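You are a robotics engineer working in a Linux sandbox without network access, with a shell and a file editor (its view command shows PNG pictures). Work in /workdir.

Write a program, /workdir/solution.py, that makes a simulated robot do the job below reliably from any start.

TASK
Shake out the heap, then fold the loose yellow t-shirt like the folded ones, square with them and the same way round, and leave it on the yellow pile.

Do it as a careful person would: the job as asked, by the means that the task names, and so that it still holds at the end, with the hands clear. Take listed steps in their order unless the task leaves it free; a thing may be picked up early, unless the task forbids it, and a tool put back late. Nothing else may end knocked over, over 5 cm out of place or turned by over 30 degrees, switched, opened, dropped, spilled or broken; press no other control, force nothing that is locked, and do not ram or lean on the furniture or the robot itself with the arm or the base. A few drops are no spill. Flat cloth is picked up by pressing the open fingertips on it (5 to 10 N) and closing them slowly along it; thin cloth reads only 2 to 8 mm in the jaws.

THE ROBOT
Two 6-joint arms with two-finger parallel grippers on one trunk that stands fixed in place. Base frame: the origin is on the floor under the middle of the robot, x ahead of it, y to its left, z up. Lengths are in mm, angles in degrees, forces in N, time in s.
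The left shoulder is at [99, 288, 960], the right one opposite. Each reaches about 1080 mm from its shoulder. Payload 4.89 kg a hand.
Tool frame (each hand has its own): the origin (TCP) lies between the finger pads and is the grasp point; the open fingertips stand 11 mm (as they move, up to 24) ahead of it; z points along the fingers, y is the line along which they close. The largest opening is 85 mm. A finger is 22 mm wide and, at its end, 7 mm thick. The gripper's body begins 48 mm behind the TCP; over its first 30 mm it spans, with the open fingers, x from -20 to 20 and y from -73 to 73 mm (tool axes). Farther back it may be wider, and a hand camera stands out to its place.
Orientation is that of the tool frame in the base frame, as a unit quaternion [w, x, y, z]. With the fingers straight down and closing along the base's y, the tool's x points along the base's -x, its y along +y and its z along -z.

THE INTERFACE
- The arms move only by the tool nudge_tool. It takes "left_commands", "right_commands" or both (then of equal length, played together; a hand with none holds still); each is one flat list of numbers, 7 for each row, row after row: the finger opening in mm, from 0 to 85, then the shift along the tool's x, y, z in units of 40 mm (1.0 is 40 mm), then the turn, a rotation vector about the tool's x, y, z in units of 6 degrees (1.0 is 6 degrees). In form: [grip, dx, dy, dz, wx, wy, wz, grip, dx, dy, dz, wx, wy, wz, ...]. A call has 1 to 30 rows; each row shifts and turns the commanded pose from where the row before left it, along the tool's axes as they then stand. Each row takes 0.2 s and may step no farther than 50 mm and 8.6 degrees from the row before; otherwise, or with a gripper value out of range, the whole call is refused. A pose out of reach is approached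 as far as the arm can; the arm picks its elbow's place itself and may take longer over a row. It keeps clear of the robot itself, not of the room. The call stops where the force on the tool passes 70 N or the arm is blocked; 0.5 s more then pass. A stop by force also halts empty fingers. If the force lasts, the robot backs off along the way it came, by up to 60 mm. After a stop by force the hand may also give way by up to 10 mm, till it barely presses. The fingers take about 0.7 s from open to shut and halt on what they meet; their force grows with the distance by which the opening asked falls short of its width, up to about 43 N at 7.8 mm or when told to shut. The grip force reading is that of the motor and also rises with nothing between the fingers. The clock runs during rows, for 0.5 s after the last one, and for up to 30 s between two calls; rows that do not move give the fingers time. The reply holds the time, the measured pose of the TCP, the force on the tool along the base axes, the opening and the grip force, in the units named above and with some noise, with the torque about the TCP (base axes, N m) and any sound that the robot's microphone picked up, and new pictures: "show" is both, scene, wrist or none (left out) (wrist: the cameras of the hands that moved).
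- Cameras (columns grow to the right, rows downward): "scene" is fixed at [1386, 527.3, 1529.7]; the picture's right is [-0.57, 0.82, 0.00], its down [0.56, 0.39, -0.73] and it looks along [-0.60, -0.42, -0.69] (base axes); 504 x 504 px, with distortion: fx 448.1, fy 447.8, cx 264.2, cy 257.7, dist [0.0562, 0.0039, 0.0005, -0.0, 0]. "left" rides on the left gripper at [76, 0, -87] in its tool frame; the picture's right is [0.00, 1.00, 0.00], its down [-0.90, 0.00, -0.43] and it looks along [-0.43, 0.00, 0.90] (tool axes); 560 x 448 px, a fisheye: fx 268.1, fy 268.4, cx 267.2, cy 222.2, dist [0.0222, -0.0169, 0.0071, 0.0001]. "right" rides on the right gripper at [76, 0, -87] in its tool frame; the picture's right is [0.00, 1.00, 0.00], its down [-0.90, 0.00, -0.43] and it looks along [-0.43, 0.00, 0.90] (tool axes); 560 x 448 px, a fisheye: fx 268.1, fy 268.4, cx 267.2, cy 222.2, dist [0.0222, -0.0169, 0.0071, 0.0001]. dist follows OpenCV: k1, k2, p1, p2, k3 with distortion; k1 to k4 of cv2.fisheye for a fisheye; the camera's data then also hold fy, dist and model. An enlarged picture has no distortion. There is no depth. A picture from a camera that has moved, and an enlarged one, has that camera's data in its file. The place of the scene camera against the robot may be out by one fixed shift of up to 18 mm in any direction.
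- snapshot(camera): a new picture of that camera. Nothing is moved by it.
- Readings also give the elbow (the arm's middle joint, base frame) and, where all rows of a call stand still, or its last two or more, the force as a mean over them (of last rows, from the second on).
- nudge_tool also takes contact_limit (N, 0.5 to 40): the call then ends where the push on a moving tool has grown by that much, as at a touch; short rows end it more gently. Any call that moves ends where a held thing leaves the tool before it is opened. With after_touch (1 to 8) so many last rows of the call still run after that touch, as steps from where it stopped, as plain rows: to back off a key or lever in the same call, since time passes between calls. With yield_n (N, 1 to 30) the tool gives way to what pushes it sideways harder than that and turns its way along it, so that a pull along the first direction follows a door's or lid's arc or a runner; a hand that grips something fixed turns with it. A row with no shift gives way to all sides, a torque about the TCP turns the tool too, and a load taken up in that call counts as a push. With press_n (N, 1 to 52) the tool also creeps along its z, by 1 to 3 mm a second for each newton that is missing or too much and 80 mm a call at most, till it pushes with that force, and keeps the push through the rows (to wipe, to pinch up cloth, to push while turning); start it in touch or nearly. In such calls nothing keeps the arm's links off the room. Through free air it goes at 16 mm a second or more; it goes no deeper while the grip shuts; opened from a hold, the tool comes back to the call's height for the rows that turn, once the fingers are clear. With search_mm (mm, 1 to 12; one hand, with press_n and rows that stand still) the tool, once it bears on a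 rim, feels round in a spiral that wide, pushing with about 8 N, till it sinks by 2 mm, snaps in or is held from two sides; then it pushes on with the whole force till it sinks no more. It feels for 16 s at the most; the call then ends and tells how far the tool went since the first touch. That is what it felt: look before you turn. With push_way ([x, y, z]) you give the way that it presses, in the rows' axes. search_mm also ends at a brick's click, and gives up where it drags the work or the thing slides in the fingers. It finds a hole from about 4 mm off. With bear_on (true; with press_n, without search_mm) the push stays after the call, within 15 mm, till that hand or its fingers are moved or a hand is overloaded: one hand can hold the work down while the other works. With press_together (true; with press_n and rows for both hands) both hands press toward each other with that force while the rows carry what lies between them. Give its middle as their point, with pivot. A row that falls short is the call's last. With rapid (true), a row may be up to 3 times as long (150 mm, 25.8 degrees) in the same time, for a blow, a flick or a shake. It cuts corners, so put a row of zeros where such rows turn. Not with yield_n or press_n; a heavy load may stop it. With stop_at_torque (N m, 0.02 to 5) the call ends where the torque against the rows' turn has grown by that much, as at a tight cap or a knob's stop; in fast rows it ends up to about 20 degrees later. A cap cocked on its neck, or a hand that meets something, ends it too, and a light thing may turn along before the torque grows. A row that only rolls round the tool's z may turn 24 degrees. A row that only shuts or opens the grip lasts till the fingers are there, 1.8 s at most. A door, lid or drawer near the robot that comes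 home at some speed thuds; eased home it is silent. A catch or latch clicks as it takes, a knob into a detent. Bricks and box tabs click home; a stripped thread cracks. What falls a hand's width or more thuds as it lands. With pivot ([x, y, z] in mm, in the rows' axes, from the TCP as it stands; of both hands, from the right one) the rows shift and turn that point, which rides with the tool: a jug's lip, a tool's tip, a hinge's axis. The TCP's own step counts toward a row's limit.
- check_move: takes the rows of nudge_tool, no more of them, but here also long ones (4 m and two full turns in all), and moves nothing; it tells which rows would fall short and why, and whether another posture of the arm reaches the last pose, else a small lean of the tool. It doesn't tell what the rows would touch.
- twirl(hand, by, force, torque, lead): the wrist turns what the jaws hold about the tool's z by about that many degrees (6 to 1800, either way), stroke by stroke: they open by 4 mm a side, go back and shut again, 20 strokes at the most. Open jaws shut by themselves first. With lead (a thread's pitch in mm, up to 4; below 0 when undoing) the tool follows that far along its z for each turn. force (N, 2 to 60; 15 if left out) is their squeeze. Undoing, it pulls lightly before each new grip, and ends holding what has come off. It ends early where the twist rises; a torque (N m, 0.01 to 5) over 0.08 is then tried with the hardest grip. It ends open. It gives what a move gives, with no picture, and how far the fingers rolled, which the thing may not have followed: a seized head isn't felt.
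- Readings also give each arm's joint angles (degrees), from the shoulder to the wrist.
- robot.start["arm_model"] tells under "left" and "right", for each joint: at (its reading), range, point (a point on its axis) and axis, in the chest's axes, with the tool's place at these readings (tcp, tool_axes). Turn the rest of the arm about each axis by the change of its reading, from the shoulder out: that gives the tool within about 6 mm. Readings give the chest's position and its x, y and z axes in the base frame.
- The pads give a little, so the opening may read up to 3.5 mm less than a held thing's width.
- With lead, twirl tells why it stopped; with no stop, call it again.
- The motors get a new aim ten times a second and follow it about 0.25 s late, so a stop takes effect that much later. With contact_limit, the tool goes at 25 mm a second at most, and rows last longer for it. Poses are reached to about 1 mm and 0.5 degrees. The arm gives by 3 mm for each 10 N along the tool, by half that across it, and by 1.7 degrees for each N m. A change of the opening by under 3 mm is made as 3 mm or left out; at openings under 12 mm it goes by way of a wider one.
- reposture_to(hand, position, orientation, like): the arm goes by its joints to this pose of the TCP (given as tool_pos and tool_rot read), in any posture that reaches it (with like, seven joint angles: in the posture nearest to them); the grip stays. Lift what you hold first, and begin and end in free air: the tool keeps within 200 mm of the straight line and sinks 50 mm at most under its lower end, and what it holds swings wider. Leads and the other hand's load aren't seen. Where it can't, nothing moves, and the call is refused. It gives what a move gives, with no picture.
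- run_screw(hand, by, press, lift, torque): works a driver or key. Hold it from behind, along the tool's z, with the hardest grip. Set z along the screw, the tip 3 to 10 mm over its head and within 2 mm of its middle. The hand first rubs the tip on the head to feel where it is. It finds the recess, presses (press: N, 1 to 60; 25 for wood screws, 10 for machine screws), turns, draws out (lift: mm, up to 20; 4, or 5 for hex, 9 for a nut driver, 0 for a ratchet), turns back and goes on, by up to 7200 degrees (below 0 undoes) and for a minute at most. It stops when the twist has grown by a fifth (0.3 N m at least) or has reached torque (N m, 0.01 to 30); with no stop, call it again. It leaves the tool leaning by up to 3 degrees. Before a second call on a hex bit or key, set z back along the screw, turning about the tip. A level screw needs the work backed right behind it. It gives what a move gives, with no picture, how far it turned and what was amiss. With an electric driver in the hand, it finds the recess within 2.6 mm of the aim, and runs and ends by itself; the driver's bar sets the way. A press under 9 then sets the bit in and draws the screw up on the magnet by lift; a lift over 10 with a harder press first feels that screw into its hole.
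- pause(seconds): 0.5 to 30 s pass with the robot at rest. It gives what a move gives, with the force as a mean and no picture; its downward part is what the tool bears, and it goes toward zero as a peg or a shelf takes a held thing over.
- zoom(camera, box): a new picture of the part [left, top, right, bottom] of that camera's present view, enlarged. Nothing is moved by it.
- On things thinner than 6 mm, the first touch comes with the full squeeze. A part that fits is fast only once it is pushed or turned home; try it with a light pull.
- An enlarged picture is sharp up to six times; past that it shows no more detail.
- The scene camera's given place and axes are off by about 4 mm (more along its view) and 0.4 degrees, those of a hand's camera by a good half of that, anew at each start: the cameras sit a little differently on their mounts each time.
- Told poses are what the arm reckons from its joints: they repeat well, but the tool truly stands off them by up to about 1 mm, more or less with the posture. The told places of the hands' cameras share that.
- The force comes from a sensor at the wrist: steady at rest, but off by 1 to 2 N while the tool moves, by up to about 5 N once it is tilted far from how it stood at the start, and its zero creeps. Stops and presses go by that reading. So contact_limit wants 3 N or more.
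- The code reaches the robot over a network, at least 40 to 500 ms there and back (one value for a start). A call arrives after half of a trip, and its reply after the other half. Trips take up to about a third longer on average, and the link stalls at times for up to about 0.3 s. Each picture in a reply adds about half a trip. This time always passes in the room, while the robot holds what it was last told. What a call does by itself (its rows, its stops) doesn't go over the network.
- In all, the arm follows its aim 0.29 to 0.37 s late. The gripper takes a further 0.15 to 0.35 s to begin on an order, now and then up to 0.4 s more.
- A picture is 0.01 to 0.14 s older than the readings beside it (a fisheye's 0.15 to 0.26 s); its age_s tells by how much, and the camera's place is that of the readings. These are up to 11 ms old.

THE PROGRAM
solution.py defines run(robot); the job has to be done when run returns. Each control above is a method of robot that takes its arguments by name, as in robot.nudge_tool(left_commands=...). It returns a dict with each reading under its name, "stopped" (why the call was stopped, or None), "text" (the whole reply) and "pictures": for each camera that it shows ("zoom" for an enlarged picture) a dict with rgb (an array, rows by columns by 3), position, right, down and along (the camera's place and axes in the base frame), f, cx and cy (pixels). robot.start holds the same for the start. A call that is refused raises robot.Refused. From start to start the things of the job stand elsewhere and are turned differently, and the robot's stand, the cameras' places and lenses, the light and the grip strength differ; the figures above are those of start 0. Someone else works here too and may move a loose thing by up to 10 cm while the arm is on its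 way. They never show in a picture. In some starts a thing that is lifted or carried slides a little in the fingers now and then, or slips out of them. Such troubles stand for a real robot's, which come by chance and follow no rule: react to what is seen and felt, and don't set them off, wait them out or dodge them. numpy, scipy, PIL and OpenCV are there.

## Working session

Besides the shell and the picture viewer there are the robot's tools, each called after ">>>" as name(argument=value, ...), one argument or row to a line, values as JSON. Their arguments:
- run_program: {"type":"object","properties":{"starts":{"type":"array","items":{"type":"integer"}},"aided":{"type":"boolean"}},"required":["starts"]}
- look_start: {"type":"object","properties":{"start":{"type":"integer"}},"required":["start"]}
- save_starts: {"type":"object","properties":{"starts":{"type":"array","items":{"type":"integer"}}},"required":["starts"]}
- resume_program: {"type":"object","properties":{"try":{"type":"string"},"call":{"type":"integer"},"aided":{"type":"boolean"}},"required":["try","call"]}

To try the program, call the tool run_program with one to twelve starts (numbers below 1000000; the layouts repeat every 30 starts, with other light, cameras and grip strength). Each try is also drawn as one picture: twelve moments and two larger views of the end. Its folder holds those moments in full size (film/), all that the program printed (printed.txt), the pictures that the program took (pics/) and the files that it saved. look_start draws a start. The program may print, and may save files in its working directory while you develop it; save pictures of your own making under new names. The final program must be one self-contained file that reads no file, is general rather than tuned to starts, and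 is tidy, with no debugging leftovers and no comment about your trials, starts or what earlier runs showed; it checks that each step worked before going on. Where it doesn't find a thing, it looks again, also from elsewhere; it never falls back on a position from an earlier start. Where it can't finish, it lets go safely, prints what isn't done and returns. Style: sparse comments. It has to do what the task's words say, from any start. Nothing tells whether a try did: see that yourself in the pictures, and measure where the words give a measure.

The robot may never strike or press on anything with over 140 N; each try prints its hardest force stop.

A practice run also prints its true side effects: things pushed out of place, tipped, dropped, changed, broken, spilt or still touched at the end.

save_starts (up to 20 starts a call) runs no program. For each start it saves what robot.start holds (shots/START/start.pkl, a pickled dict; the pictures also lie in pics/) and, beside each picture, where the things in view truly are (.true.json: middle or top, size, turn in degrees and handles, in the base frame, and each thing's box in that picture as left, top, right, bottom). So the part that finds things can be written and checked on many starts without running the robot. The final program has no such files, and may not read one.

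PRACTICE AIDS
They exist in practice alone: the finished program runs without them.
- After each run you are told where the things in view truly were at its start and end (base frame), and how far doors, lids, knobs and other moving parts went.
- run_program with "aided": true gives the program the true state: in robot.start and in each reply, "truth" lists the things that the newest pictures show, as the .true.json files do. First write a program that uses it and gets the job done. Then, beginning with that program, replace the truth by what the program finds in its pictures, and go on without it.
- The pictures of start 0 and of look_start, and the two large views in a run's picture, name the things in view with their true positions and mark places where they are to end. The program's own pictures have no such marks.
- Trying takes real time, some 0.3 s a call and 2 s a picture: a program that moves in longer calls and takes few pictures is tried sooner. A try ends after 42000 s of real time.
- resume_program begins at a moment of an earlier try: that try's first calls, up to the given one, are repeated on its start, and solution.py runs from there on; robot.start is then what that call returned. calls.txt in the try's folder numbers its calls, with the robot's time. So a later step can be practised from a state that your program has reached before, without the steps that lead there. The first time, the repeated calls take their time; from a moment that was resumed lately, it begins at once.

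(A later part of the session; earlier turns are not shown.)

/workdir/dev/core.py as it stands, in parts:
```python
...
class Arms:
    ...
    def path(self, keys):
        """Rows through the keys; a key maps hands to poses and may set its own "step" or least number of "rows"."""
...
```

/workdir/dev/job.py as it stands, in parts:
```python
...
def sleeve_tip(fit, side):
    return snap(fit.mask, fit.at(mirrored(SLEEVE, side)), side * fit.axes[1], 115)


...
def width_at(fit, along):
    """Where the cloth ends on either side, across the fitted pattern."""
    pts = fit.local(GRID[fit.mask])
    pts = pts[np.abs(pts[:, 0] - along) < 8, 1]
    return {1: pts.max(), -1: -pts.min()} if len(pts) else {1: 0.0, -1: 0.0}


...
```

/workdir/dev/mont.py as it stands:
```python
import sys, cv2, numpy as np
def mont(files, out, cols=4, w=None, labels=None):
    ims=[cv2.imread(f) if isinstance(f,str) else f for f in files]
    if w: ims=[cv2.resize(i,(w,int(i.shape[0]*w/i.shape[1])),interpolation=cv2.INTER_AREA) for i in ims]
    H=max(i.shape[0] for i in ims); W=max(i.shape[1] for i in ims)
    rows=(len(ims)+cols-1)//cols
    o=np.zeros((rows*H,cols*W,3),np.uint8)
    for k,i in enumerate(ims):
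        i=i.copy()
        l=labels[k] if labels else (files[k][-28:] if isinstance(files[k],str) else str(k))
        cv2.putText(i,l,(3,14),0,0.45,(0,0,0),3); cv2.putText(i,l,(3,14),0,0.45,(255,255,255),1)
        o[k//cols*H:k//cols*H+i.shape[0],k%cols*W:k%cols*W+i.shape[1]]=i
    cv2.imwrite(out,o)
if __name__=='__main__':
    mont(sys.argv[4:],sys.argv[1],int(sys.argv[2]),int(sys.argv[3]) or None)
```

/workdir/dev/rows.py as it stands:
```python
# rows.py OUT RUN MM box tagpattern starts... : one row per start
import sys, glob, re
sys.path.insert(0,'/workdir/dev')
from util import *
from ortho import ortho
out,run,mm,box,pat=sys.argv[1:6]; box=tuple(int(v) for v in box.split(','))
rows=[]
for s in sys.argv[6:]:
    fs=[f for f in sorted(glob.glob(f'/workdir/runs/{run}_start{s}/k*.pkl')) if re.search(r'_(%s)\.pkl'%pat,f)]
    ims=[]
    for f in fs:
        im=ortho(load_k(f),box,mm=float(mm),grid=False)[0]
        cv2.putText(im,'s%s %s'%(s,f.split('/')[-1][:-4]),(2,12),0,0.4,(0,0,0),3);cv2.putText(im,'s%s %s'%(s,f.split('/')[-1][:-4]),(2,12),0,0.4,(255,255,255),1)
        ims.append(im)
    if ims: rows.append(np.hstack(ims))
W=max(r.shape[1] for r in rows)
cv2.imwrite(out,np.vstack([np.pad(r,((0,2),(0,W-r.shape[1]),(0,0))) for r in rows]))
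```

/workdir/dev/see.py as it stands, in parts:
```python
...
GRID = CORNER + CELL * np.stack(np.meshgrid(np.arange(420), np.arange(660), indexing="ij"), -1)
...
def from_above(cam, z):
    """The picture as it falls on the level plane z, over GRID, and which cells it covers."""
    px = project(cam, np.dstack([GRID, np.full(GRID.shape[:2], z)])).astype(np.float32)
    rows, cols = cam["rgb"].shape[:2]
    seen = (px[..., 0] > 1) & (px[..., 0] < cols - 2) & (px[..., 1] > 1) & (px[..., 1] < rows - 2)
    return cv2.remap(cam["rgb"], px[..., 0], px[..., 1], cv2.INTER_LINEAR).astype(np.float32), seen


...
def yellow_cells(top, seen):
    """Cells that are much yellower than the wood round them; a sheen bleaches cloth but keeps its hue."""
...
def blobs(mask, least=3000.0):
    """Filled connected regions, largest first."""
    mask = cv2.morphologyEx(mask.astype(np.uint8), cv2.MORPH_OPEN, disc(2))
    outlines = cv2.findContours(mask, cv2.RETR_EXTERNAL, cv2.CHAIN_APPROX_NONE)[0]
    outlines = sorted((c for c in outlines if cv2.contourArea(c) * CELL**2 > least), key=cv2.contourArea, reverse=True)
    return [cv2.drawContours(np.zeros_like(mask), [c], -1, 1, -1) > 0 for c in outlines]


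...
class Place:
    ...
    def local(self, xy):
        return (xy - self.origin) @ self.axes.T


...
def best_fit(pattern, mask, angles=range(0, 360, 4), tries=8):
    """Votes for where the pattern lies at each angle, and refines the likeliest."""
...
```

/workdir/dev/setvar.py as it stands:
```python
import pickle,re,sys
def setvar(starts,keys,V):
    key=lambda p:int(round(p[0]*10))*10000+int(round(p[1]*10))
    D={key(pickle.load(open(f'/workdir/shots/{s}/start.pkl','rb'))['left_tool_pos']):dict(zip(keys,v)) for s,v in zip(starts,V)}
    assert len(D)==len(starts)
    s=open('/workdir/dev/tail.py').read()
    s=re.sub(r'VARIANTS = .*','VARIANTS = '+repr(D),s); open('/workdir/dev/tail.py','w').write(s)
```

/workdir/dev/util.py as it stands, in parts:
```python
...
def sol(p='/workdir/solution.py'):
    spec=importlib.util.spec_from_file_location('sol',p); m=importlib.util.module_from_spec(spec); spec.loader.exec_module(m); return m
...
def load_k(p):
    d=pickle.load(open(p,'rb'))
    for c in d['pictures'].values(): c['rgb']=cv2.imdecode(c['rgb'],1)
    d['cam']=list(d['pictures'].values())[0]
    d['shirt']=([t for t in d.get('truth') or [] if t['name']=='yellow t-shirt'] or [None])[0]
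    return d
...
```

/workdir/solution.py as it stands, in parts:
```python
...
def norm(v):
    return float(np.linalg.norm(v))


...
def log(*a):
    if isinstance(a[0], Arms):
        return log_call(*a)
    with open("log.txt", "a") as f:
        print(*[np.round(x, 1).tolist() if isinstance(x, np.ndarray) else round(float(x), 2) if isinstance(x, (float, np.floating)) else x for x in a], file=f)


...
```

```bash
cd /workdir; cat dev/see.py
```

```text
# ---------------------------------------------------------------- seeing

TABLE, EDGE, PILE_TOP = 740.0, 595.0, 788.0
CELL = 2.0
CORNER = np.array([420.0, -560.0])
GRID = CORNER + CELL * np.stack(np.meshgrid(np.arange(420), np.arange(660), indexing="ij"), -1)
ON_TABLE = GRID[..., 0] > EDGE


def cell(xy):
    return (np.asarray(xy, float) - CORNER) / CELL


def disc(radius):
    n = 2 * int(round(radius / CELL)) + 1
    return cv2.getStructuringElement(cv2.MORPH_ELLIPSE, (n, n))


def from_above(cam, z):
    """The picture as it falls on the level plane z, over GRID, and which cells it covers."""
    px = project(cam, np.dstack([GRID, np.full(GRID.shape[:2], z)])).astype(np.float32)
    rows, cols = cam["rgb"].shape[:2]
    seen = (px[..., 0] > 1) & (px[..., 0] < cols - 2) & (px[..., 1] > 1) & (px[..., 1] < rows - 2)
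    return cv2.remap(cam["rgb"], px[..., 0], px[..., 1], cv2.INTER_LINEAR).astype(np.float32), seen


def local_mean(values, where, reach=50.0):
    """Smooth field through the values at the chosen cells."""
    w = where.astype(np.float32)
    small = cv2.resize(np.dstack([values * w[..., None], w]), None, fx=0.1, fy=0.1, interpolation=cv2.INTER_AREA)
    sigma = reach / CELL / 10
    small = cv2.GaussianBlur(small, (0, 0), sigma) + 0.02 * cv2.GaussianBlur(small, (0, 0), 4 * sigma) + 1e-4 * small.mean((0, 1))
    return cv2.resize(small[..., :-1] / (small[..., -1:] + 1e-12), where.shape[::-1])


def yellow_cells(top, seen):
    """Cells that are much yellower than the wood round them; a sheen bleaches cloth but keeps its hue."""
    top = cv2.GaussianBlur(top, (3, 3), 0)
    r, g, b = np.moveaxis(top, -1, 0)
    table = seen & (GRID[..., 0] > 610) & (GRID[..., 0] < 1300) & (GRID[..., 1] < 600)
    chroma = g - b
    usual = max(np.percentile(chroma[table & (g > 60)], 40), 8.0)
    near_cloth = cv2.dilate((chroma > 1.3 * usual + 14).astype(np.uint8), disc(16)) > 0
    R, G, B = np.moveaxis(local_mean(top, table & ~near_cloth & (r - b > 0.5 * usual) & (g > 60)), -1, 0)
    hue_gain = chroma / (np.maximum(r - b, 0) + 15) - (G - B) / (np.maximum(R - B, 0) + 15)
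    strong = (chroma > 1.3 * (G - B) + 14) | ((chroma / (g + 10) > 1.5 * (G - B) / (G + 10) + 0.12) & (hue_gain > 0.08))
    pale = (hue_gain > 0.07) & (g > 1.12 * G) & (chroma > 0.7 * (G - B))
    bleached = (g > np.minimum(1.3 * G, 250)) & (g > 1.1 * G) & (chroma > 3) & table
    bleached = cv2.morphologyEx((bleached | strong | pale).astype(np.uint8), cv2.MORPH_OPEN, disc(8)) > 0
    return seen & (strong | pale | bleached)


def blobs(mask, least=3000.0):
    """Filled connected regions, largest first."""
    mask = cv2.morphologyEx(mask.astype(np.uint8), cv2.MORPH_OPEN, disc(2))
    outlines = cv2.findContours(mask, cv2.RETR_EXTERNAL, cv2.CHAIN_APPROX_NONE)[0]
    outlines = sorted((c for c in outlines if cv2.contourArea(c) * CELL**2 > least), key=cv2.contourArea, reverse=True)
    return [cv2.drawContours(np.zeros_like(mask), [c], -1, 1, -1) > 0 for c in outlines]


def outline(mask):
    c = max(cv2.findContours(mask.astype(np.uint8), cv2.RETR_EXTERNAL, cv2.CHAIN_APPROX_NONE)[0], key=len)
    return CORNER + CELL * c[:, 0, ::-1]


def tip_grasp(mask, tip, inset=24.0):
    """A point a little inside a tip of the outline, and the way the tip points."""
    pts = GRID[mask]
    out = unit(tip - pts[np.linalg.norm(pts - tip, axis=1) < 50].mean(0))
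    return tip - inset * out, out


def evenly(ring, step=5.0):
    """Evenly spaced points along a closed line, with their outward normals."""
    ring = np.asarray(ring, float)
    if np.sum(ring[:, 0] * np.roll(ring[:, 1], -1) - ring[:, 1] * np.roll(ring[:, 0], -1)) < 0:
        ring = ring[::-1]
    ring = np.vstack([ring, ring[:1]])
    way = np.r_[0, np.cumsum(np.linalg.norm(np.diff(ring, axis=0), axis=1))]
    at = np.linspace(0, way[-1], int(way[-1] / step), endpoint=False)
    pts = np.stack([np.interp(at, way, c) for c in ring.T], -1)
    along = gaussian_filter1d(pts, 1.0, axis=0, order=1, mode="wrap")
    return pts, along[:, ::-1] * [1, -1] / (np.linalg.norm(along, axis=1, keepdims=True) + 1e-9)


def border(mask):
    pts, normals = evenly(gaussian_filter1d(outline(mask), 1.0, axis=0, mode="wrap"))
    on_table = pts[:, 0] > EDGE
    return (pts + normals * CELL / 2)[on_table], normals[on_table]


class Pattern:
    """An outline, given by its halves as (along, across); along runs from the lower edge to the collar."""

    def __init__(self, half, other=None):
        self.ring = np.vstack([half, np.array(other or half)[-2:0:-1] * [1.0, -1.0]])
        self.pts, self.normals = evenly(self.ring)
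        bend = 1 - np.linalg.norm(gaussian_filter1d(self.normals, 6, axis=0, mode="wrap"), axis=1)
        self.weights = 0.5 + np.minimum(12 * bend, 1.0)


class Place:
    """Where a shirt lies: the middle of its hem and the way to its collar."""

    def __init__(self, origin, angle):
        self.origin, self.angle = np.asarray(origin, float), angle

    @property
    def axes(self):
        return np.array([heading(self.angle), heading(self.angle + 90)])

    def at(self, local):
        return self.origin + np.asarray(local, float) @ self.axes

    def local(self, xy):
        return (xy - self.origin) @ self.axes.T


class Fit(Place):
    """A pattern laid on an outline so that as much as possible of the two coincides."""

    def __init__(self, pattern, mask, edge, origin, angle):
        super().__init__(origin, angle)
        self.pattern, self.mask = pattern, mask
        pts, normals = edge
        tree = cKDTree(np.c_[pts, 14 * normals])
        for slack in (12, 9, 7, 5, 5, 4, 4):
            P, N = self.at(pattern.pts), self.at(pattern.normals) - self.origin
            dist, k = tree.query(np.c_[P, 14 * N])
            w = pattern.weights * np.exp(-(dist / (1.6 * slack)) ** 2)
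            arm = P - P.mean(0)
            J = np.c_[N, (arm[:, 0] * N[:, 1] - arm[:, 1] * N[:, 0]) / 200]
            step = np.linalg.solve(J.T @ (J * w[:, None]) + 0.3 * np.eye(3), J.T @ (w * np.sum((pts[k] - P) * N, 1)))
            self.origin = self.origin + step[:2] + step[2] / 200 * across(self.origin - P.mean(0))
            self.angle += np.degrees(step[2] / 200)
        self.dist = dist
        ring = np.round(cell(self.at(pattern.ring))[:, ::-1]).astype(np.int32)
        inside = (cv2.fillPoly(np.zeros(mask.shape, np.uint8), [ring], 1) > 0) & ON_TABLE
        self.filled = (mask & inside).sum() / max(inside.sum(), 1)
        self.outside = (mask & ON_TABLE & ~inside).sum() * CELL**2
        self.score = 5 * np.sum(pattern.weights * np.exp(-(dist / 8) ** 2)) - self.outside / 50

    def shows(self, local, radius, slack=11.0):
        """The share of the pattern's edge near this point that the outline follows."""
        return float(np.mean(self.dist[np.linalg.norm(self.pattern.pts - local, axis=1) < radius] < slack))


class Band(Place):
    """Cloth with two straight sides, found near a given place; what sticks out is left aside."""

    def __init__(self, mask, near, start, stop):
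        super().__init__(near.origin, near.angle)
        self.mask = mask
        for _ in range(2):
            self.lines = {side: self.side_line(side, start, stop) for side in (1, -1)}
            slope, offset = (self.lines[1] - self.lines[-1]) / 2
            self.origin, self.angle = self.at((0, offset)), self.angle + np.degrees(np.arctan(slope))
        self.line = (self.lines[1] + self.lines[-1]) / 2

    def side_line(self, side, start, stop):
        pts = self.local(GRID[self.mask])
        cuts = [(v, pts[np.abs(pts[:, 0] - v) < 4, 1]) for v in np.arange(start, stop, 10)]
        reached = [(v, np.max(side * cut)) for v, cut in cuts if len(cut)]
        if len(reached) < 0.7 * len(cuts):
            raise Setback("the shirt does not lie as it was left")
        v, u = np.array(reached).T
        lines = [np.polyfit(v[[i, j]], u[[i, j]], 1) for i in range(len(v)) for j in range(i + 4, len(v))]
        off = [u - np.polyval(line, v) for line in lines]
        best = min(off, key=lambda d: np.sum(np.clip(d, -20, 7) ** 2))
        return np.polyfit(v[np.abs(best) < 7], u[np.abs(best) < 7], 1)

    def half_width(self, along):
        return float(np.polyval(self.line, along))

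    def sticks_out(self):
        """How far the outline reaches beyond the sides."""
        edge = outline(self.mask)
        v, u = self.local(edge[edge[:, 0] > EDGE + 15]).T
        return float(np.max(np.abs(u) - np.polyval(self.line, v)))


def ends(mask, place, within=40):
    """Where the cloth begins and ends along the middle of a place."""
    v, u = place.local(GRID[mask]).T
    if not np.any(np.abs(u) < within):
        raise Setback("the shirt does not lie as it was left")
    return np.percentile(v[np.abs(u) < within], (0.3, 99.7))


def find_print(top, mask, near):
    """The area and the middle of the chest print's grey, as far as it shows near a point."""
    _, g, b = np.moveaxis(cv2.GaussianBlur(top, (3, 3), 0), -1, 0)
    colour = (g - b) / (g + 10)
    inner = cv2.erode(mask.astype(np.uint8), disc(6)) > 0
    grey = (colour < 0.45 * np.median(colour[mask])) & (g < 0.9 * np.median(g[mask]))
    pts = GRID[grey & inner & (np.linalg.norm(GRID - near, axis=2) < 75)]
    return len(pts) * CELL**2, pts.mean(0) if len(pts) else near


def sleeve_edge(shirt, side):
    """A point on the straightest stretch of a sleeve's outer edge, and that stretch's slant."""
    pts = shirt.local(outline(shirt.mask & ON_TABLE)) * [1, side]
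    pts = pts[(pts[:, 0] > 215) & (pts[:, 0] < 345) & (pts[:, 1] > 0)]
    if not len(pts):
        raise Setback("a sleeve was not found")
    runs = []
    for slant in range(0, 41, 4):
        on, out = pts @ heading(slant), pts @ heading(slant + 90)
        run = out > out.max() - 7
        at = max(on[run].max() - 32, np.median(on[run]))
        runs.append((np.exp(-((out - out.max()) / 6) ** 2).sum(), slant, at * heading(slant) + np.median(out[run]) * heading(slant + 90)))
    return max(runs, key=lambda r: r[0])[:0:-1]


def best_fit(pattern, mask, angles=range(0, 360, 4), tries=8):
    """Votes for where the pattern lies at each angle, and refines the likeliest."""
    edge = pts, normals = border(mask)
    low, size = pts.mean(0) - 640, 160
    peaks = []
    for angle in angles:
        axes = np.array([heading(angle), heading(angle + 90)])
        i, j = np.nonzero(normals @ (pattern.normals @ axes).T > 0.97)
        spot = np.clip((pts[i] - pattern.pts[j] @ axes - low) / 8, 0, size - 1).astype(int)
        votes = np.bincount(spot @ [size, 1], pattern.weights[j], size * size).reshape(size, size)
        votes = cv2.GaussianBlur(votes, (3, 3), 0)
        peaks.append((votes.max(), angle, low + 8 * (np.array(np.unravel_index(votes.argmax(), votes.shape)) + 0.5)))
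    chosen = []
    for _, angle, origin in sorted(peaks, key=lambda p: -p[0]):
        if len(chosen) < tries and all(abs(wrap(angle - a)) > 10 or norm(origin - o) > 70 for o, a in chosen):
            chosen.append((origin, angle))
    return max((Fit(pattern, mask, edge, *c) for c in chosen), key=lambda f: f.score)


NECK = [(429, 62), (440, 53), (428, 28), (424, 0)]
OPEN_SIDE = [(0, 0), (0, 163), (249, 160), (233, 202), (321, 254), (370, 184), (392, 136), *NECK]
FOLDED_SIDE = [(0, 0), (0, 90), (412, 93), *NECK]
SHIRT, ONE_SIDE_IN = Pattern(OPEN_SIDE), Pattern(FOLDED_SIDE, OPEN_SIDE)
FOLDED = Pattern([(211, 0), (215, 80), (225, 91), (412, 93), *NECK])


def find_collar(mask, near):
    """The middle of the neckline, where the outline shows it close to the expected place, or None."""
    pts, normals = evenly(gaussian_filter1d(outline(mask), 1.0, axis=0, mode="wrap"), 2.0)
    tree = cKDTree(np.c_[pts, 12 * normals])
    part = SHIRT.pts[:, 0] > 418
    P, N = near.at(SHIRT.pts[part]), SHIRT.normals[part] @ near.axes
    shifts = np.stack(np.meshgrid(np.arange(-30, 31, 2), np.arange(-36, 37, 2)), -1).reshape(-1, 1, 2)
    dist = tree.query(np.concatenate([P + shifts, np.broadcast_to(12 * N, (len(shifts), *N.shape))], -1))[0]
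    match = np.exp(-(dist / 7) ** 2).mean(1)
    found = near.at((424, 0)) + shifts[match.argmax(), 0]
    log("collar", found, match.max())
    return found if match.max() > (0.5 if found[0] > EDGE - 14 else 0.62) else None
```

```bash
cd /workdir; sed -n 296,345p dev/job.py; cat dev/var15.py; cat dev/build.sh
```

```text
            if grips:
                return grips
        return None

    def smooth_sleeves(self, fit):
        """Draws both sleeves outward, which unrolls the shoulders."""
        shirt = self.locate(fit.mask, fit, 1)
        grips, shifts = {}, {}
        for h, side in zip(HANDS, (-1, 1)):
            point, slant = sleeve_edge(shirt, side)
            point = point - 14 * heading(slant + 90)
            grips[h] = pinch_pose(h, shirt.at(mirrored(point, side)), TABLE, heading(shirt.angle + side * slant), 36)
            shifts[h] = mirrored(np.clip(CUFF - point, (-10, 0), (30, 55)), side) @ shirt.axes
            log("smooth", h, point, slant, shifts[h])
        self.drag(grips, shifts)

    def spread(self):
        """Shakes the shirt out till it lies flat on its face, with the collar toward the robot."""
        last = None
        for turn in range(HOLDS + 1):
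            mask = self.look()
            fit, place = best_fit(SHIRT, mask), self.work_place()
            known, opening = fit.score > 370, 60 if turn < 2 else 45
            sleeves = [sleeve_tip(fit, s) for s in (1, -1)]
            reach = min(0 if p is None else abs(fit.local(p)[1]) for p in sleeves)
            grey = find_print(self.top, mask, fit.at(PRINT))[0]
            log("fit", fit.origin, fit.angle, fit.score, fit.filled, fit.outside, "sleeves", np.array([0 if p is None else abs(fit.local(p)[1]) for p in sleeves]), "print", grey, "last", last)
            if known and fit.filled > 0.75 and abs(wrap(fit.angle - 176)) < 20:
                if grey > 250:
                    log("step swap")
                    last = self.draw_out(mask, [p for p in sleeves[::-1] if p is not None], 45) and "trail"
                    continue
                body = [w for along in (60, 120, 180) for w in width_at(fit, along).values()]
                log("body", np.array(body))
                if min(body) > 140 and max(body) < 178 and norm(fit.origin - place.origin) < 50:
                    if reach > (205 if last == "smooth" else 226):
                        return fit
                    if reach > 189 and last != "smooth":
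                        log("step smooth")
                        self.smooth_sleeves(fit)
                        last = "smooth"
                        continue
            if turn == HOLDS:
                break
            hem = known and last not in ("hem", "smooth") and self.by_hem(fit)
            arms = known and last != "sleeves" and self.tip_pair(mask, sleeves)
            farthest = last == "trail" and self.by_ends(mask, opening)
            corner = last == "ends" and self.by_corner(mask)
            if hem:
                log("step hem")
import sys; sys.path.insert(0,'/workdir/dev')
from setvar import setvar
starts=[1,2,0,3,9,6,7,11,12,13,16,19]
F=["sides do not","collar does not lie in the middle on top",None,None,"square on the pile",None,None,None,"swap",None,None,"square on the pile"]
setvar(starts,["ATTEMPTS","fail","lax"],[(2,f,("the collar stands up",)) for f in F])
cd /workdir; cat dev/core.py dev/see.py ${1:-dev/job.py} dev/tail.py > solution.py
```

```bash
cd /workdir; cat dev/util.py; cat > dev/t6.py <<'EOF'
import sys, glob, re
sys.path.insert(0,'/workdir/dev')
from util import *
import numpy as np
S=sol()
for run in ("018","019"):
  for d in sorted(glob.glob(f"/workdir/runs/{run}_start*")):
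    ks=sorted(glob.glob(d+"/k*_spread.pkl"))
    if not ks: continue
    for k in ks[-2:]:
        r=load_k(k)
        cam=r["pictures"]["zoom"]
        top,seen=S.from_above(cam,744)
        y=S.yellow_cells(top,seen)&(S.GRID[...,1]>-130)&(S.GRID[...,0]>525)
        m=S.blobs(y)[0]
        f=S.best_fit(S.SHIRT,m)
        t=[S.sleeve_tip(f,s) for s in (1,-1)]
        print(d[-12:],k[-14:-11],round(f.score),[None if p is None else np.round(f.local(p)).tolist() for p in t])
EOF
python dev/t6.py
```

```text
import sys, json, glob, pickle, importlib.util, numpy as np, cv2
sys.path.insert(0,'/workdir/dev')
from mont import mont
def sol(p='/workdir/solution.py'):
    spec=importlib.util.spec_from_file_location('sol',p); m=importlib.util.module_from_spec(spec); spec.loader.exec_module(m); return m
def load_png(p):
    c={k:(np.array(v) if isinstance(v,list) else v) for k,v in json.load(open(p[:-4]+'.json')).items()}
    c['rgb']=np.ascontiguousarray(cv2.imread(p)[...,::-1]); return c
def load_k(p):
    d=pickle.load(open(p,'rb'))
    for c in d['pictures'].values(): c['rgb']=cv2.imdecode(c['rgb'],1)
    d['cam']=list(d['pictures'].values())[0]
    d['shirt']=([t for t in d.get('truth') or [] if t['name']=='yellow t-shirt'] or [None])[0]
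    return d
def upright(im):
    return np.ascontiguousarray(im[::-1,::-1])
s/018_start1 k04 668 [[323.0, 252.0], [248.0, -206.0]]
s/018_start1 k05 674 [[322.0, 252.0], [328.0, -241.0]]
/018_start10 k04 809 [[323.0, 255.0], [277.0, -224.0]]
/018_start10 k05 758 [[322.0, 250.0], [352.0, -222.0]]
/018_start14 k04 573 [[279.0, 248.0], [279.0, -252.0]]
/018_start14 k05 696 [[312.0, 240.0], [334.0, -236.0]]
/018_start15 k04 576 [[301.0, 263.0], [277.0, -251.0]]
/018_start15 k05 725 [[322.0, 243.0], [320.0, -254.0]]
/018_start17 k08 406 [[290.0, 238.0], [325.0, -172.0]]
/018_start17 k09 750 [[343.0, 221.0], [289.0, -232.0]]
s/018_start2 k04 692 [[284.0, 253.0], [290.0, -225.0]]
s/018_start2 k05 637 [[322.0, 234.0], [314.0, -218.0]]
s/018_start3 k04 571 [[289.0, 250.0], [274.0, -234.0]]
s/018_start3 k05 576 [[335.0, 200.0], [322.0, -192.0]]
s/018_start4 k04 712 [[290.0, 240.0], [320.0, -253.0]]
s/018_start4 k05 628 [[320.0, 260.0], [324.0, -225.0]]
s/018_start5 k04 661 [[276.0, 234.0], [315.0, -246.0]]
s/018_start5 k05 667 [[343.0, 227.0], [348.0, -231.0]]
s/018_start6 k05 544 [[305.0, 245.0], [284.0, -220.0]]
s/018_start6 k06 639 [[321.0, 237.0], [321.0, -192.0]]
s/018_start7 k05 396 [[318.0, 212.0], [236.0, -226.0]]
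s/018_start7 k06 582 [[331.0, 220.0], [321.0, -192.0]]
s/018_start8 k04 698 [[267.0, 250.0], [309.0, -235.0]]
s/018_start8 k05 829 [[322.0, 250.0], [322.0, -231.0]]
s/019_start1 k06 705 [[312.0, 252.0], [291.0, -230.0]]
s/019_start1 k08 657 [[322.0, 254.0], [347.0, -230.0]]
/019_start10 k06 589 [[282.0, 260.0], [276.0, -242.0]]
/019_start10 k08 740 [[321.0, 227.0], [330.0, -247.0]]
/019_start14 k08 631 [[303.0, 250.0], [302.0, -250.0]]
/019_start14 k10 751 [[306.0, 239.0], [321.0, -197.0]]
/019_start15 k08 603 [[304.0, 240.0], [313.0, -240.0]]
/019_start15 k10 652 [[321.0, 208.0], [346.0, -222.0]]
/019_start18 k08 665 [[305.0, 255.0], [304.0, -239.0]]
/019_start18 k10 663 [[323.0, 243.0], [342.0, -224.0]]
s/019_start2 k06 715 [[302.0, 256.0], [290.0, -232.0]]
s/019_start2 k08 728 [[326.0, 235.0], [328.0, -221.0]]
s/019_start3 k06 593 [[306.0, 254.0], [269.0, -235.0]]
s/019_start3 k08 557 [[349.0, 212.0], [351.0, -226.0]]
s/019_start4 k10 459 [[282.0, 256.0], [229.0, -229.0]]
s/019_start4 k12 572 [[323.0, 260.0], [334.0, -203.0]]
s/019_start5 k06 712 [[303.0, 258.0], [292.0, -232.0]]
s/019_start5 k08 744 [[321.0, 234.0], [321.0, -248.0]]
s/019_start6 k08 630 [[300.0, 250.0], [284.0, -246.0]]
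s/019_start6 k10 658 [[338.0, 227.0], [332.0, -220.0]]
s/019_start7 k06 600 [[286.0, 256.0], [273.0, -248.0]]
s/019_start7 k08 672 [[315.0, 248.0], [265.0, -186.0]]
s/019_start8 k06 679 [[267.0, 255.0], [290.0, -230.0]]
s/019_start8 k08 767 [[332.0, 233.0], [320.0, -250.0]]
```

```bash
cd /workdir; grep -v "call n=\|      T" runs/019_start7/log.txt | cut -c1-220 | head -60; python dev/rows.py view/r7.png 019 1.6 520,1060,-130,440 'spread|side|strip' 7
```

```text
variant {'ATTEMPTS': 1, 'HALF_WIDTH': 82, 'SLEEVE_UP': 10, 'piles': 1}
PIC 1 pile t=None ([[879, 346, 742], [802, 327, 741], [746, 429, 741], [851, 257, 741]], [704.0, 358.0, 742.0], 0.21, 848.0)
pile [819.8, -264.1] 27.2 724.49 0.95 0.0
pile print 1664.0 [298.2, 10.5]
PIC 2 spread t=None ([[879, 346, 742], [802, 327, 741], [746, 429, 741], [851, 257, 741]], [704.0, 358.0, 742.0], 0.21, 848.0)
fit [979.7, 630.8] 258.82 189.21 0.19 1696.0 sleeves [0.0, 236.0] print 0.0 last None
step trail
pinch left [742.7, 420.2, 758.3, -83.5, 0.0, -0.0, 60.0]
PIC 3 pile t=None ([[832, 400, 742], [828, 219, 741], [698, 24, 753], [907, 405, 748]], [720.0, 234.0, 762.0], 0.36, 780.0)
pile [820.4, -264.5] 27.27 721.3 0.95 0.0
pile print 1688.0 [297.7, 10.6]
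PIC 4 spread t=None ([[832, 400, 742], [828, 219, 741], [698, 24, 753], [907, 405, 748]], [720.0, 234.0, 762.0], 0.36, 780.0)
fit [1114.2, 112.1] 163.45 284.84 0.33 1844.0 sleeves [230.6, 225.8] print 0.0 last trail
step ends
pinch left [911.0, 383.0, 758.3, 73.1, 0.0, 0.0, 60.0] right [705.4, 14.1, 758.3, 36.0, 0.0, 0.0, 60.0]
span 420.4 465.51
PIC 5 pile t=None ([[646, 389, 745], [656, 76, 749], [916, 12, 757], [907, 482, 751]], [831.0, 237.0, 746.0], 0.69, 767.0)
pile [820.1, -264.2] 27.24 723.4 0.95 0.0
pile print 1684.0 [297.8, 10.8]
PIC 6 spread t=None ([[646, 389, 745], [656, 76, 749], [916, 12, 757], [907, 482, 751]], [831.0, 237.0, 746.0], 0.69, 767.0)
fit [644.5, 227.6] 1.4 599.89 0.67 2244.0 sleeves [255.5, 248.3] print 0.0 last ends
step hem
pinch left [660.4, 370.3, 761.6, -88.6, 0.0, -0.0, 42.0] right [669.6, 90.3, 761.6, 91.4, -0.0, 0.0, 42.0]
span 283.5 298.5
PIC 7 pile t=None ([[990, 297, 764], [980, -5, 759], [665, -57, 752], [788, 312, 741]], [581.0, 177.0, 737.0], 0.89, 770.0)
pile [819.0, -265.9] 27.11 726.91 0.95 0.0
pile print 1720.0 [297.9, 10.7]
PIC 8 spread t=None ([[990, 297, 764], [980, -5, 759], [665, -57, 752], [788, 312, 741]], [581.0, 177.0, 737.0], 0.89, 770.0)
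fit [1002.6, 140.0] 174.69 671.57 0.88 628.0 sleeves [248.2, 186.3] print 0.0 last hem
body [159.8, 159.0, 159.4, 161.6, 159.9, 156.6]
collar [582.2, 179.1] 0.56
shirt [1004.2, 138.6] 174.52 fit [1002.1, 139.6] 174.38 673.82 hem 1.93 [[161, 159], [158, 163], [160, 156], [237, 156], [181, 90]]
smooth left [250.2, 157.9] 32 [-23.9, 64.6]
smooth right [300.8, 217.0] 40 [-22.7, -14.9]
PIC 9 pile t=None ([[953, 322, 763], [953, 22, 759], [649, -68, 748], [758, 350, 741]], [574.0, 174.0, 730.0], 0.85, 767.0)
pile [820.2, -264.0] 27.14 723.02 0.94 0.0
pile print 1680.0 [298.0, 10.9]
PIC 10 side t=None ([[953, 322, 763], [953, 22, 759], [649, -68, 748], [758, 350, 741]], [574.0, 174.0, 730.0], 0.85, 767.0)
collar [573.4, 158.8] 0.39
shirt [967.2, 167.1] 178.7 fit [967.3, 169.4] 179.01 690.81 hem 0.47 [[160, 158], [159, 164], [158, 182], [256, 144], [162, 40]]
try [310.0, 230.4] [327.5, -0.4] 20
plan 56.06 [632.8, 166.6, 779.5, 83.7, 18.0, 21.4, 0.0]
pinch left [929.5, 20.0, 763.7, -1.3, 16.0, -0.4, 42.0] right [651.3, -63.5, 763.9, 83.7, 2.2, 19.9, 42.0]
PIC 11 pile t=None ([[980, 305, 758], [961, 108, 757], [638, 159, 765], [758, 350, 741]], [572.0, 173.0, 731.0], 0.62, 776.0)
pile [820.1, -267.2] 27.04 716.86 0.94 0.0
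pile print 1700.0 [297.8, 10.9]
PIC 12 side t=None ([[980, 305, 758], [961, 108, 757], [638, 159, 765], [758, 350, 741]], [572.0, 173.0, 731.0], 0.62, 776.0)
collar [576.3, 166.2] 0.4
shirt [972.8, 143.9] 172.63 fit [972.5, 141.6] 172.33 494.68 hem -0.34 [[96, 161], [86, 164], [79, 159], [90, 184], [93, 41]]
try [269.9, 178.3] [307.5, 59.7] 20
plan 57.92 [668.0, 232.7, 779.3, 52.6, 19.4, 25.4, 0.0]
pinch left [963.0, 295.8, 762.3, -7.4, 4.0, -0.5, 42.0] right [721.0, 346.2, 763.9, 52.6, 19.4, 25.4, 42.0]
PIC 13 pile t=None ([[940, 226, 775], [960, 141, 756], [640, 159, 765], [676, 259, 757]], [573.0, 174.0, 730.0], 0.42, 789.0)
pile [819.2, -266.6] 27.12 706.55 0.93 0.0
pile print 1680.0 [297.5, 10.3]
PIC 14 strip t=None ([[940, 226, 775], [960, 141, 756], [640, 159, 765], [676, 259, 757]], [573.0, 174.0, 730.0], 0.42, 789.0)
collar [563.6, 136.9] 0.14
strip [957.5, 175.5] 180.62 90.22 71.54 out 19.19 short -15.44 collar False [[91, 87], [87, 88], [77, 81], [76, 92], [72, 40]]
CHECK the sides do not lie straight FAILED 
slide [957.5, 175.5] 180.62 [981.0, 175.8] 180.62
```

View /workdir/view/r7.png

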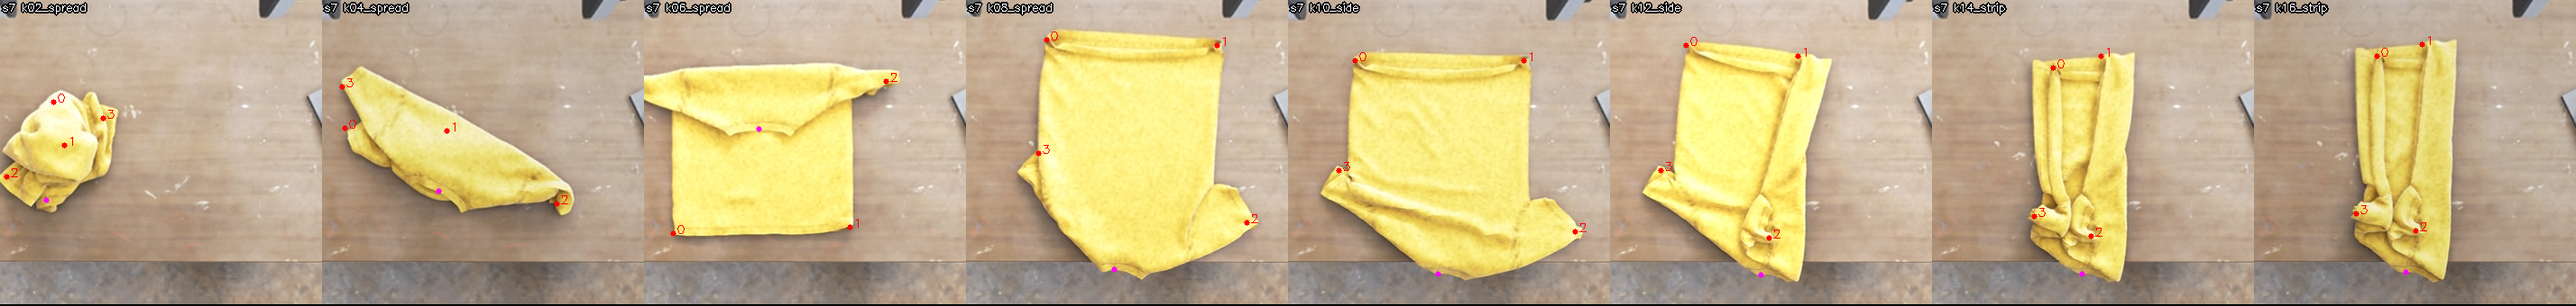

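```bash
cd /workdir; cat > dev/t6.py <<'EOF'
import sys, glob, re
sys.path.insert(0,'/workdir/dev')
from util import *
import numpy as np
S=sol()
for run in ("017","018","019"):
  for d in sorted(glob.glob(f"/workdir/runs/{run}_start*")):
    ks=sorted(glob.glob(d+"/k*_spread.pkl"))[-1:]+sorted(glob.glob(d+"/k*_side.pkl"))[:1]
    for k in ks:
        r=load_k(k)
        cam=r["pictures"]["zoom"]
        top,seen=S.from_above(cam,744)
        y=S.yellow_cells(top,seen)&(S.GRID[...,1]>-130)&(S.GRID[...,0]>525)
        m=S.blobs(y)[0]
        f=S.best_fit(S.SHIRT,m)
        t=[S.sleeve_tip(f,s) for s in (1,-1)]
        print(d[-12:],k.split('/')[-1],round(f.score),[None if p is None else np.round(f.local(p)).tolist() for p in t],[[round(w) for w in S.width_at(f,a).values()] for a in (340,370,390)])
EOF
python dev/t6.py
```

```text
s/017_start1 k05_spread.pkl 583 [[322.0, 255.0], [353.0, -196.0]] [[255, 193], [207, 192], [168, 154]]
s/017_start1 k06_side.pkl 348 [[322.0, 157.0], [350.0, -154.0]] [[157, 152], [156, 144], [155, 108]]
/017_start10 k05_spread.pkl 719 [[320.0, 248.0], [311.0, -224.0]] [[237, 194], [199, 156], [167, 130]]
/017_start10 k06_side.pkl 346 [None, [306.0, -239.0]] [[82, 203], [82, 169], [80, 143]]
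/017_start14 k05_spread.pkl 675 [[321.0, 249.0], [321.0, -220.0]] [[242, 206], [187, 155], [159, 131]]
/017_start14 k06_side.pkl 341 [[321.0, 157.0], [318.0, -170.0]] [[157, 151], [157, 106], [156, 84]]
/017_start15 k05_spread.pkl 713 [[326.0, 236.0], [321.0, -254.0]] [[236, 246], [186, 190], [154, 158]]
/017_start15 k06_side.pkl 399 [None, [316.0, -259.0]] [[79, 237], [76, 192], [74, 162]]
/017_start17 k09_spread.pkl 355 [None, [312.0, -253.0]] [[-173, 232], [0, 0], [0, 0]]
s/017_start2 k05_spread.pkl 744 [[327.0, 242.0], [357.0, -199.0]] [[240, 194], [191, 195], [154, 154]]
s/017_start2 k06_side.pkl 424 [None, [354.0, -206.0]] [[82, 202], [81, 193], [79, 161]]
s/017_start3 k05_spread.pkl 619 [[317.0, 254.0], [345.0, -217.0]] [[245, 217], [194, 147], [157, 126]]
s/017_start3 k06_side.pkl 389 [None, [352.0, -232.0]] [[114, 228], [115, 215], [116, 149]]
s/017_start4 k05_spread.pkl 681 [[321.0, 254.0], [321.0, -250.0]] [[232, 240], [191, 181], [151, 143]]
s/017_start4 k06_side.pkl 366 [None, [322.0, -253.0]] [[108, 249], [103, 198], [101, 165]]
s/017_start5 k05_spread.pkl 678 [[344.0, 223.0], [325.0, -243.0]] [[223, 243], [191, 183], [124, 148]]
s/017_start5 k06_side.pkl 495 [None, [321.0, -252.0]] [[82, 244], [81, 197], [81, 163]]
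s/017_start6 k06_spread.pkl 577 [[364.0, 174.0], [321.0, -250.0]] [[168, 238], [174, 174], [170, 142]]
s/017_start6 k07_side.pkl 461 [None, [320.0, -253.0]] [[88, 241], [87, 183], [86, 142]]
s/017_start7 k06_spread.pkl 649 [[337.0, 237.0], [331.0, -221.0]] [[237, 221], [183, 155], [142, 124]]
s/017_start7 k07_side.pkl 412 [[323.0, 253.0], None] [[245, 26], [197, 8], [154, -1]]
s/017_start8 k05_spread.pkl 720 [[321.0, 251.0], [321.0, -205.0]] [[246, 166], [196, 147], [163, 128]]
s/017_start8 k06_side.pkl 380 [None, [317.0, -226.0]] [[96, 193], [96, 170], [97, 148]]
s/018_start1 k05_spread.pkl 674 [[322.0, 252.0], [328.0, -241.0]] [[244, 240], [193, 170], [155, 149]]
s/018_start1 k06_side.pkl 435 [None, [321.0, -255.0]] [[82, 242], [80, 189], [78, 163]]
/018_start10 k05_spread.pkl 758 [[322.0, 250.0], [352.0, -222.0]] [[231, 221], [196, 203], [160, 132]]
/018_start10 k06_side.pkl 357 [None, [332.0, -255.0]] [[46, 255], [42, 179], [39, 160]]
/018_start14 k05_spread.pkl 696 [[312.0, 240.0], [334.0, -236.0]] [[211, 236], [174, 201], [153, 152]]
/018_start14 k06_side.pkl 428 [None, [322.0, -256.0]] [[70, 254], [64, 200], [62, 158]]
/018_start15 k05_spread.pkl 725 [[322.0, 243.0], [320.0, -254.0]] [[235, 243], [192, 186], [152, 154]]
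/018_start15 k06_side.pkl 392 [None, [324.0, -259.0]] [[80, 254], [77, 199], [74, 168]]
/018_start17 k09_spread.pkl 750 [[343.0, 221.0], [289.0, -232.0]] [[221, -104], [194, -166], [0, 0]]
s/018_start2 k05_spread.pkl 637 [[322.0, 234.0], [314.0, -218.0]] [[224, 164], [186, 134], [159, 117]]
s/018_start2 k06_side.pkl 363 [[294.0, 148.0], [317.0, -159.0]] [[136, 124], [126, 73], [117, 49]]
s/018_start3 k05_spread.pkl 576 [[335.0, 200.0], [322.0, -192.0]] [[200, 192], [149, 129], [137, 119]]
s/018_start3 k06_side.pkl 364 [None, [323.0, -201.0]] [[100, 201], [108, 139], [106, 126]]
s/018_start4 k05_spread.pkl 628 [[320.0, 260.0], [324.0, -225.0]] [[249, 228], [209, 204], [174, 149]]
s/018_start4 k06_side.pkl 363 [None, [321.0, -253.0]] [[83, 245], [78, 182], [73, 163]]
s/018_start5 k05_spread.pkl 667 [[343.0, 227.0], [348.0, -231.0]] [[227, 230], [170, 177], [152, 152]]
s/018_start5 k06_side.pkl 434 [None, [321.0, -256.0]] [[58, 248], [50, 188], [44, 156]]
s/018_start6 k06_spread.pkl 639 [[321.0, 237.0], [321.0, -192.0]] [[223, 151], [187, 135], [152, 114]]
s/018_start6 k07_side.pkl 399 [None, [320.0, -208.0]] [[84, 167], [86, 149], [89, 126]]
s/018_start7 k06_spread.pkl 582 [[331.0, 220.0], [321.0, -192.0]] [[220, 196], [149, 137], [137, 119]]
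s/018_start7 k07_side.pkl 388 [None, [339.0, -208.0]] [[89, 209], [88, 158], [80, 129]]
s/018_start8 k05_spread.pkl 829 [[322.0, 250.0], [322.0, -231.0]] [[240, 224], [200, 175], [160, 150]]
s/018_start8 k06_side.pkl 596 [None, [321.0, -254.0]] [[65, 239], [57, 189], [55, 154]]
s/019_start1 k08_spread.pkl 657 [[322.0, 254.0], [347.0, -230.0]] [[245, 230], [198, 202], [160, 152]]
s/019_start1 k10_side.pkl 633 [[321.0, 256.0], [324.0, -264.0]] [[254, 263], [200, 205], [152, 159]]
/019_start10 k08_spread.pkl 740 [[321.0, 227.0], [330.0, -247.0]] [[219, 247], [160, 192], [141, 157]]
/019_start10 k10_side.pkl 830 [[321.0, 245.0], [329.0, -258.0]] [[237, 256], [165, 196], [128, 157]]
/019_start14 k10_spread.pkl 751 [[306.0, 239.0], [321.0, -197.0]] [[184, 156], [154, 128], [129, 109]]
/019_start14 k12_side.pkl 713 [[311.0, 247.0], [315.0, -248.0]] [[208, 169], [153, 123], [120, 96]]
/019_start15 k10_spread.pkl 652 [[321.0, 208.0], [346.0, -222.0]] [[208, 222], [207, 165], [143, 141]]
/019_start15 k12_side.pkl 734 [[335.0, 251.0], [326.0, -254.0]] [[251, 254], [182, 169], [152, 128]]
/019_start18 k10_spread.pkl 663 [[323.0, 243.0], [342.0, -224.0]] [[242, 224], [206, 161], [173, 143]]
/019_start18 k12_side.pkl 809 [[333.0, 248.0], [321.0, -254.0]] [[248, 244], [204, 180], [171, 143]]
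s/019_start2 k08_spread.pkl 728 [[326.0, 235.0], [328.0, -221.0]] [[233, 221], [180, 136], [152, 118]]
s/019_start2 k10_side.pkl 853 [[320.0, 252.0], [319.0, -251.0]] [[234, 220], [185, 151], [138, 122]]
s/019_start3 k08_spread.pkl 557 [[349.0, 212.0], [351.0, -226.0]] [[210, 225], [211, 206], [186, 147]]
s/019_start3 k10_side.pkl 621 [[312.0, 238.0], [331.0, -257.0]] [[227, 257], [204, 194], [171, 150]]
s/019_start4 k12_spread.pkl 572 [[323.0, 260.0], [334.0, -203.0]] [[252, 203], [206, 199], [173, 161]]
s/019_start4 k14_side.pkl 613 [[325.0, 260.0], [318.0, -262.0]] [[258, 244], [199, 189], [159, 143]]
s/019_start5 k08_spread.pkl 744 [[321.0, 234.0], [321.0, -248.0]] [[219, 240], [177, 193], [146, 160]]
s/019_start5 k10_side.pkl 843 [[320.0, 256.0], [321.0, -257.0]] [[239, 252], [182, 200], [141, 159]]
s/019_start6 k10_spread.pkl 658 [[338.0, 227.0], [332.0, -220.0]] [[227, 220], [174, 157], [148, 130]]
s/019_start6 k12_side.pkl 789 [[322.0, 254.0], [320.0, -251.0]] [[252, 200], [155, 136], [111, 101]]
s/019_start7 k08_spread.pkl 672 [[315.0, 248.0], [265.0, -186.0]] [[230, 124], [194, 99], [160, 73]]
s/019_start7 k10_side.pkl 690 [[319.0, 257.0], [255.0, -208.0]] [[237, 91], [186, 54], [138, 20]]
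s/019_start8 k08_spread.pkl 767 [[332.0, 233.0], [320.0, -250.0]] [[233, 239], [200, 187], [162, 152]]
s/019_start8 k10_side.pkl 837 [[321.0, 256.0], [322.0, -258.0]] [[255, 253], [197, 203], [158, 159]]
```

```bash
cd /workdir; python - <<'EOF'
p='dev/job.py'
s=open(p).read()
old='''                log("body", np.array(body))
                if min(body) > 140 and max(body) < 178 and norm(fit.origin - place.origin) < 50:
'''
new='''                shoulder = min(width_at(fit, 370).values())
                log("body", np.array(body), "shoulder", shoulder)
                if min(body) > 140 and max(body) < 178 and shoulder > 114 and norm(fit.origin - place.origin) < 50:
'''
assert old in s
open(p,'w').write(s.replace(old,new))
EOF
sh dev/build.sh; cp dev/job.py dev/job_020.py; python -c "import ast;ast.parse(open('solution.py').read())"; python dev/replay.py 019 2 2>&1 | tail -15 | cut -c1-200
```

```text
strip [986.2, 170.4] 178.92 85.4 85.19 out 3.42 short 12.28 collar [406.0, -0.3] [[85, 83], [86, 88], [84, 88], [86, 84], [83, 83]]
CHECK the sides do not lie straight ok 
slide [986.2, 170.4] 178.92 [963.9, 170.8] 178.92
strip [965.9, 172.8] 179.48 83.78 83.92 out 2.17 short -8.13 collar False [[83, 83], [84, 84], [85, 85], [84, 84], [82, 86]]
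CHECK the sides do not lie straight ok 
clamp 381.5 70
packet [556.0, 178.0] -0.27 length 232.26 width 175.66 164.57 out 2.01 print 0.86 [8.3, -5.5]
CHECK the collar does not lie in the middle on top ok forced
SETBACK the collar does not lie in the middle on top
shirt [998.5, 184.2] 179.92 fit [985.4, 144.8] 175.94 497.86 hem 12.48 [[120, 124], [116, 130], [108, 136], [101, 229], [89, 151]]
SETBACK a sleeve was not found
WARN t=114.5 below surface left [604. 246. 734.]
WARN t=114.5 below surface right [602. 106. 734.]
Not done: the shirt does not lie neatly folded on the pile, because a sleeve was not found
sim 134 s, 39 calls
```

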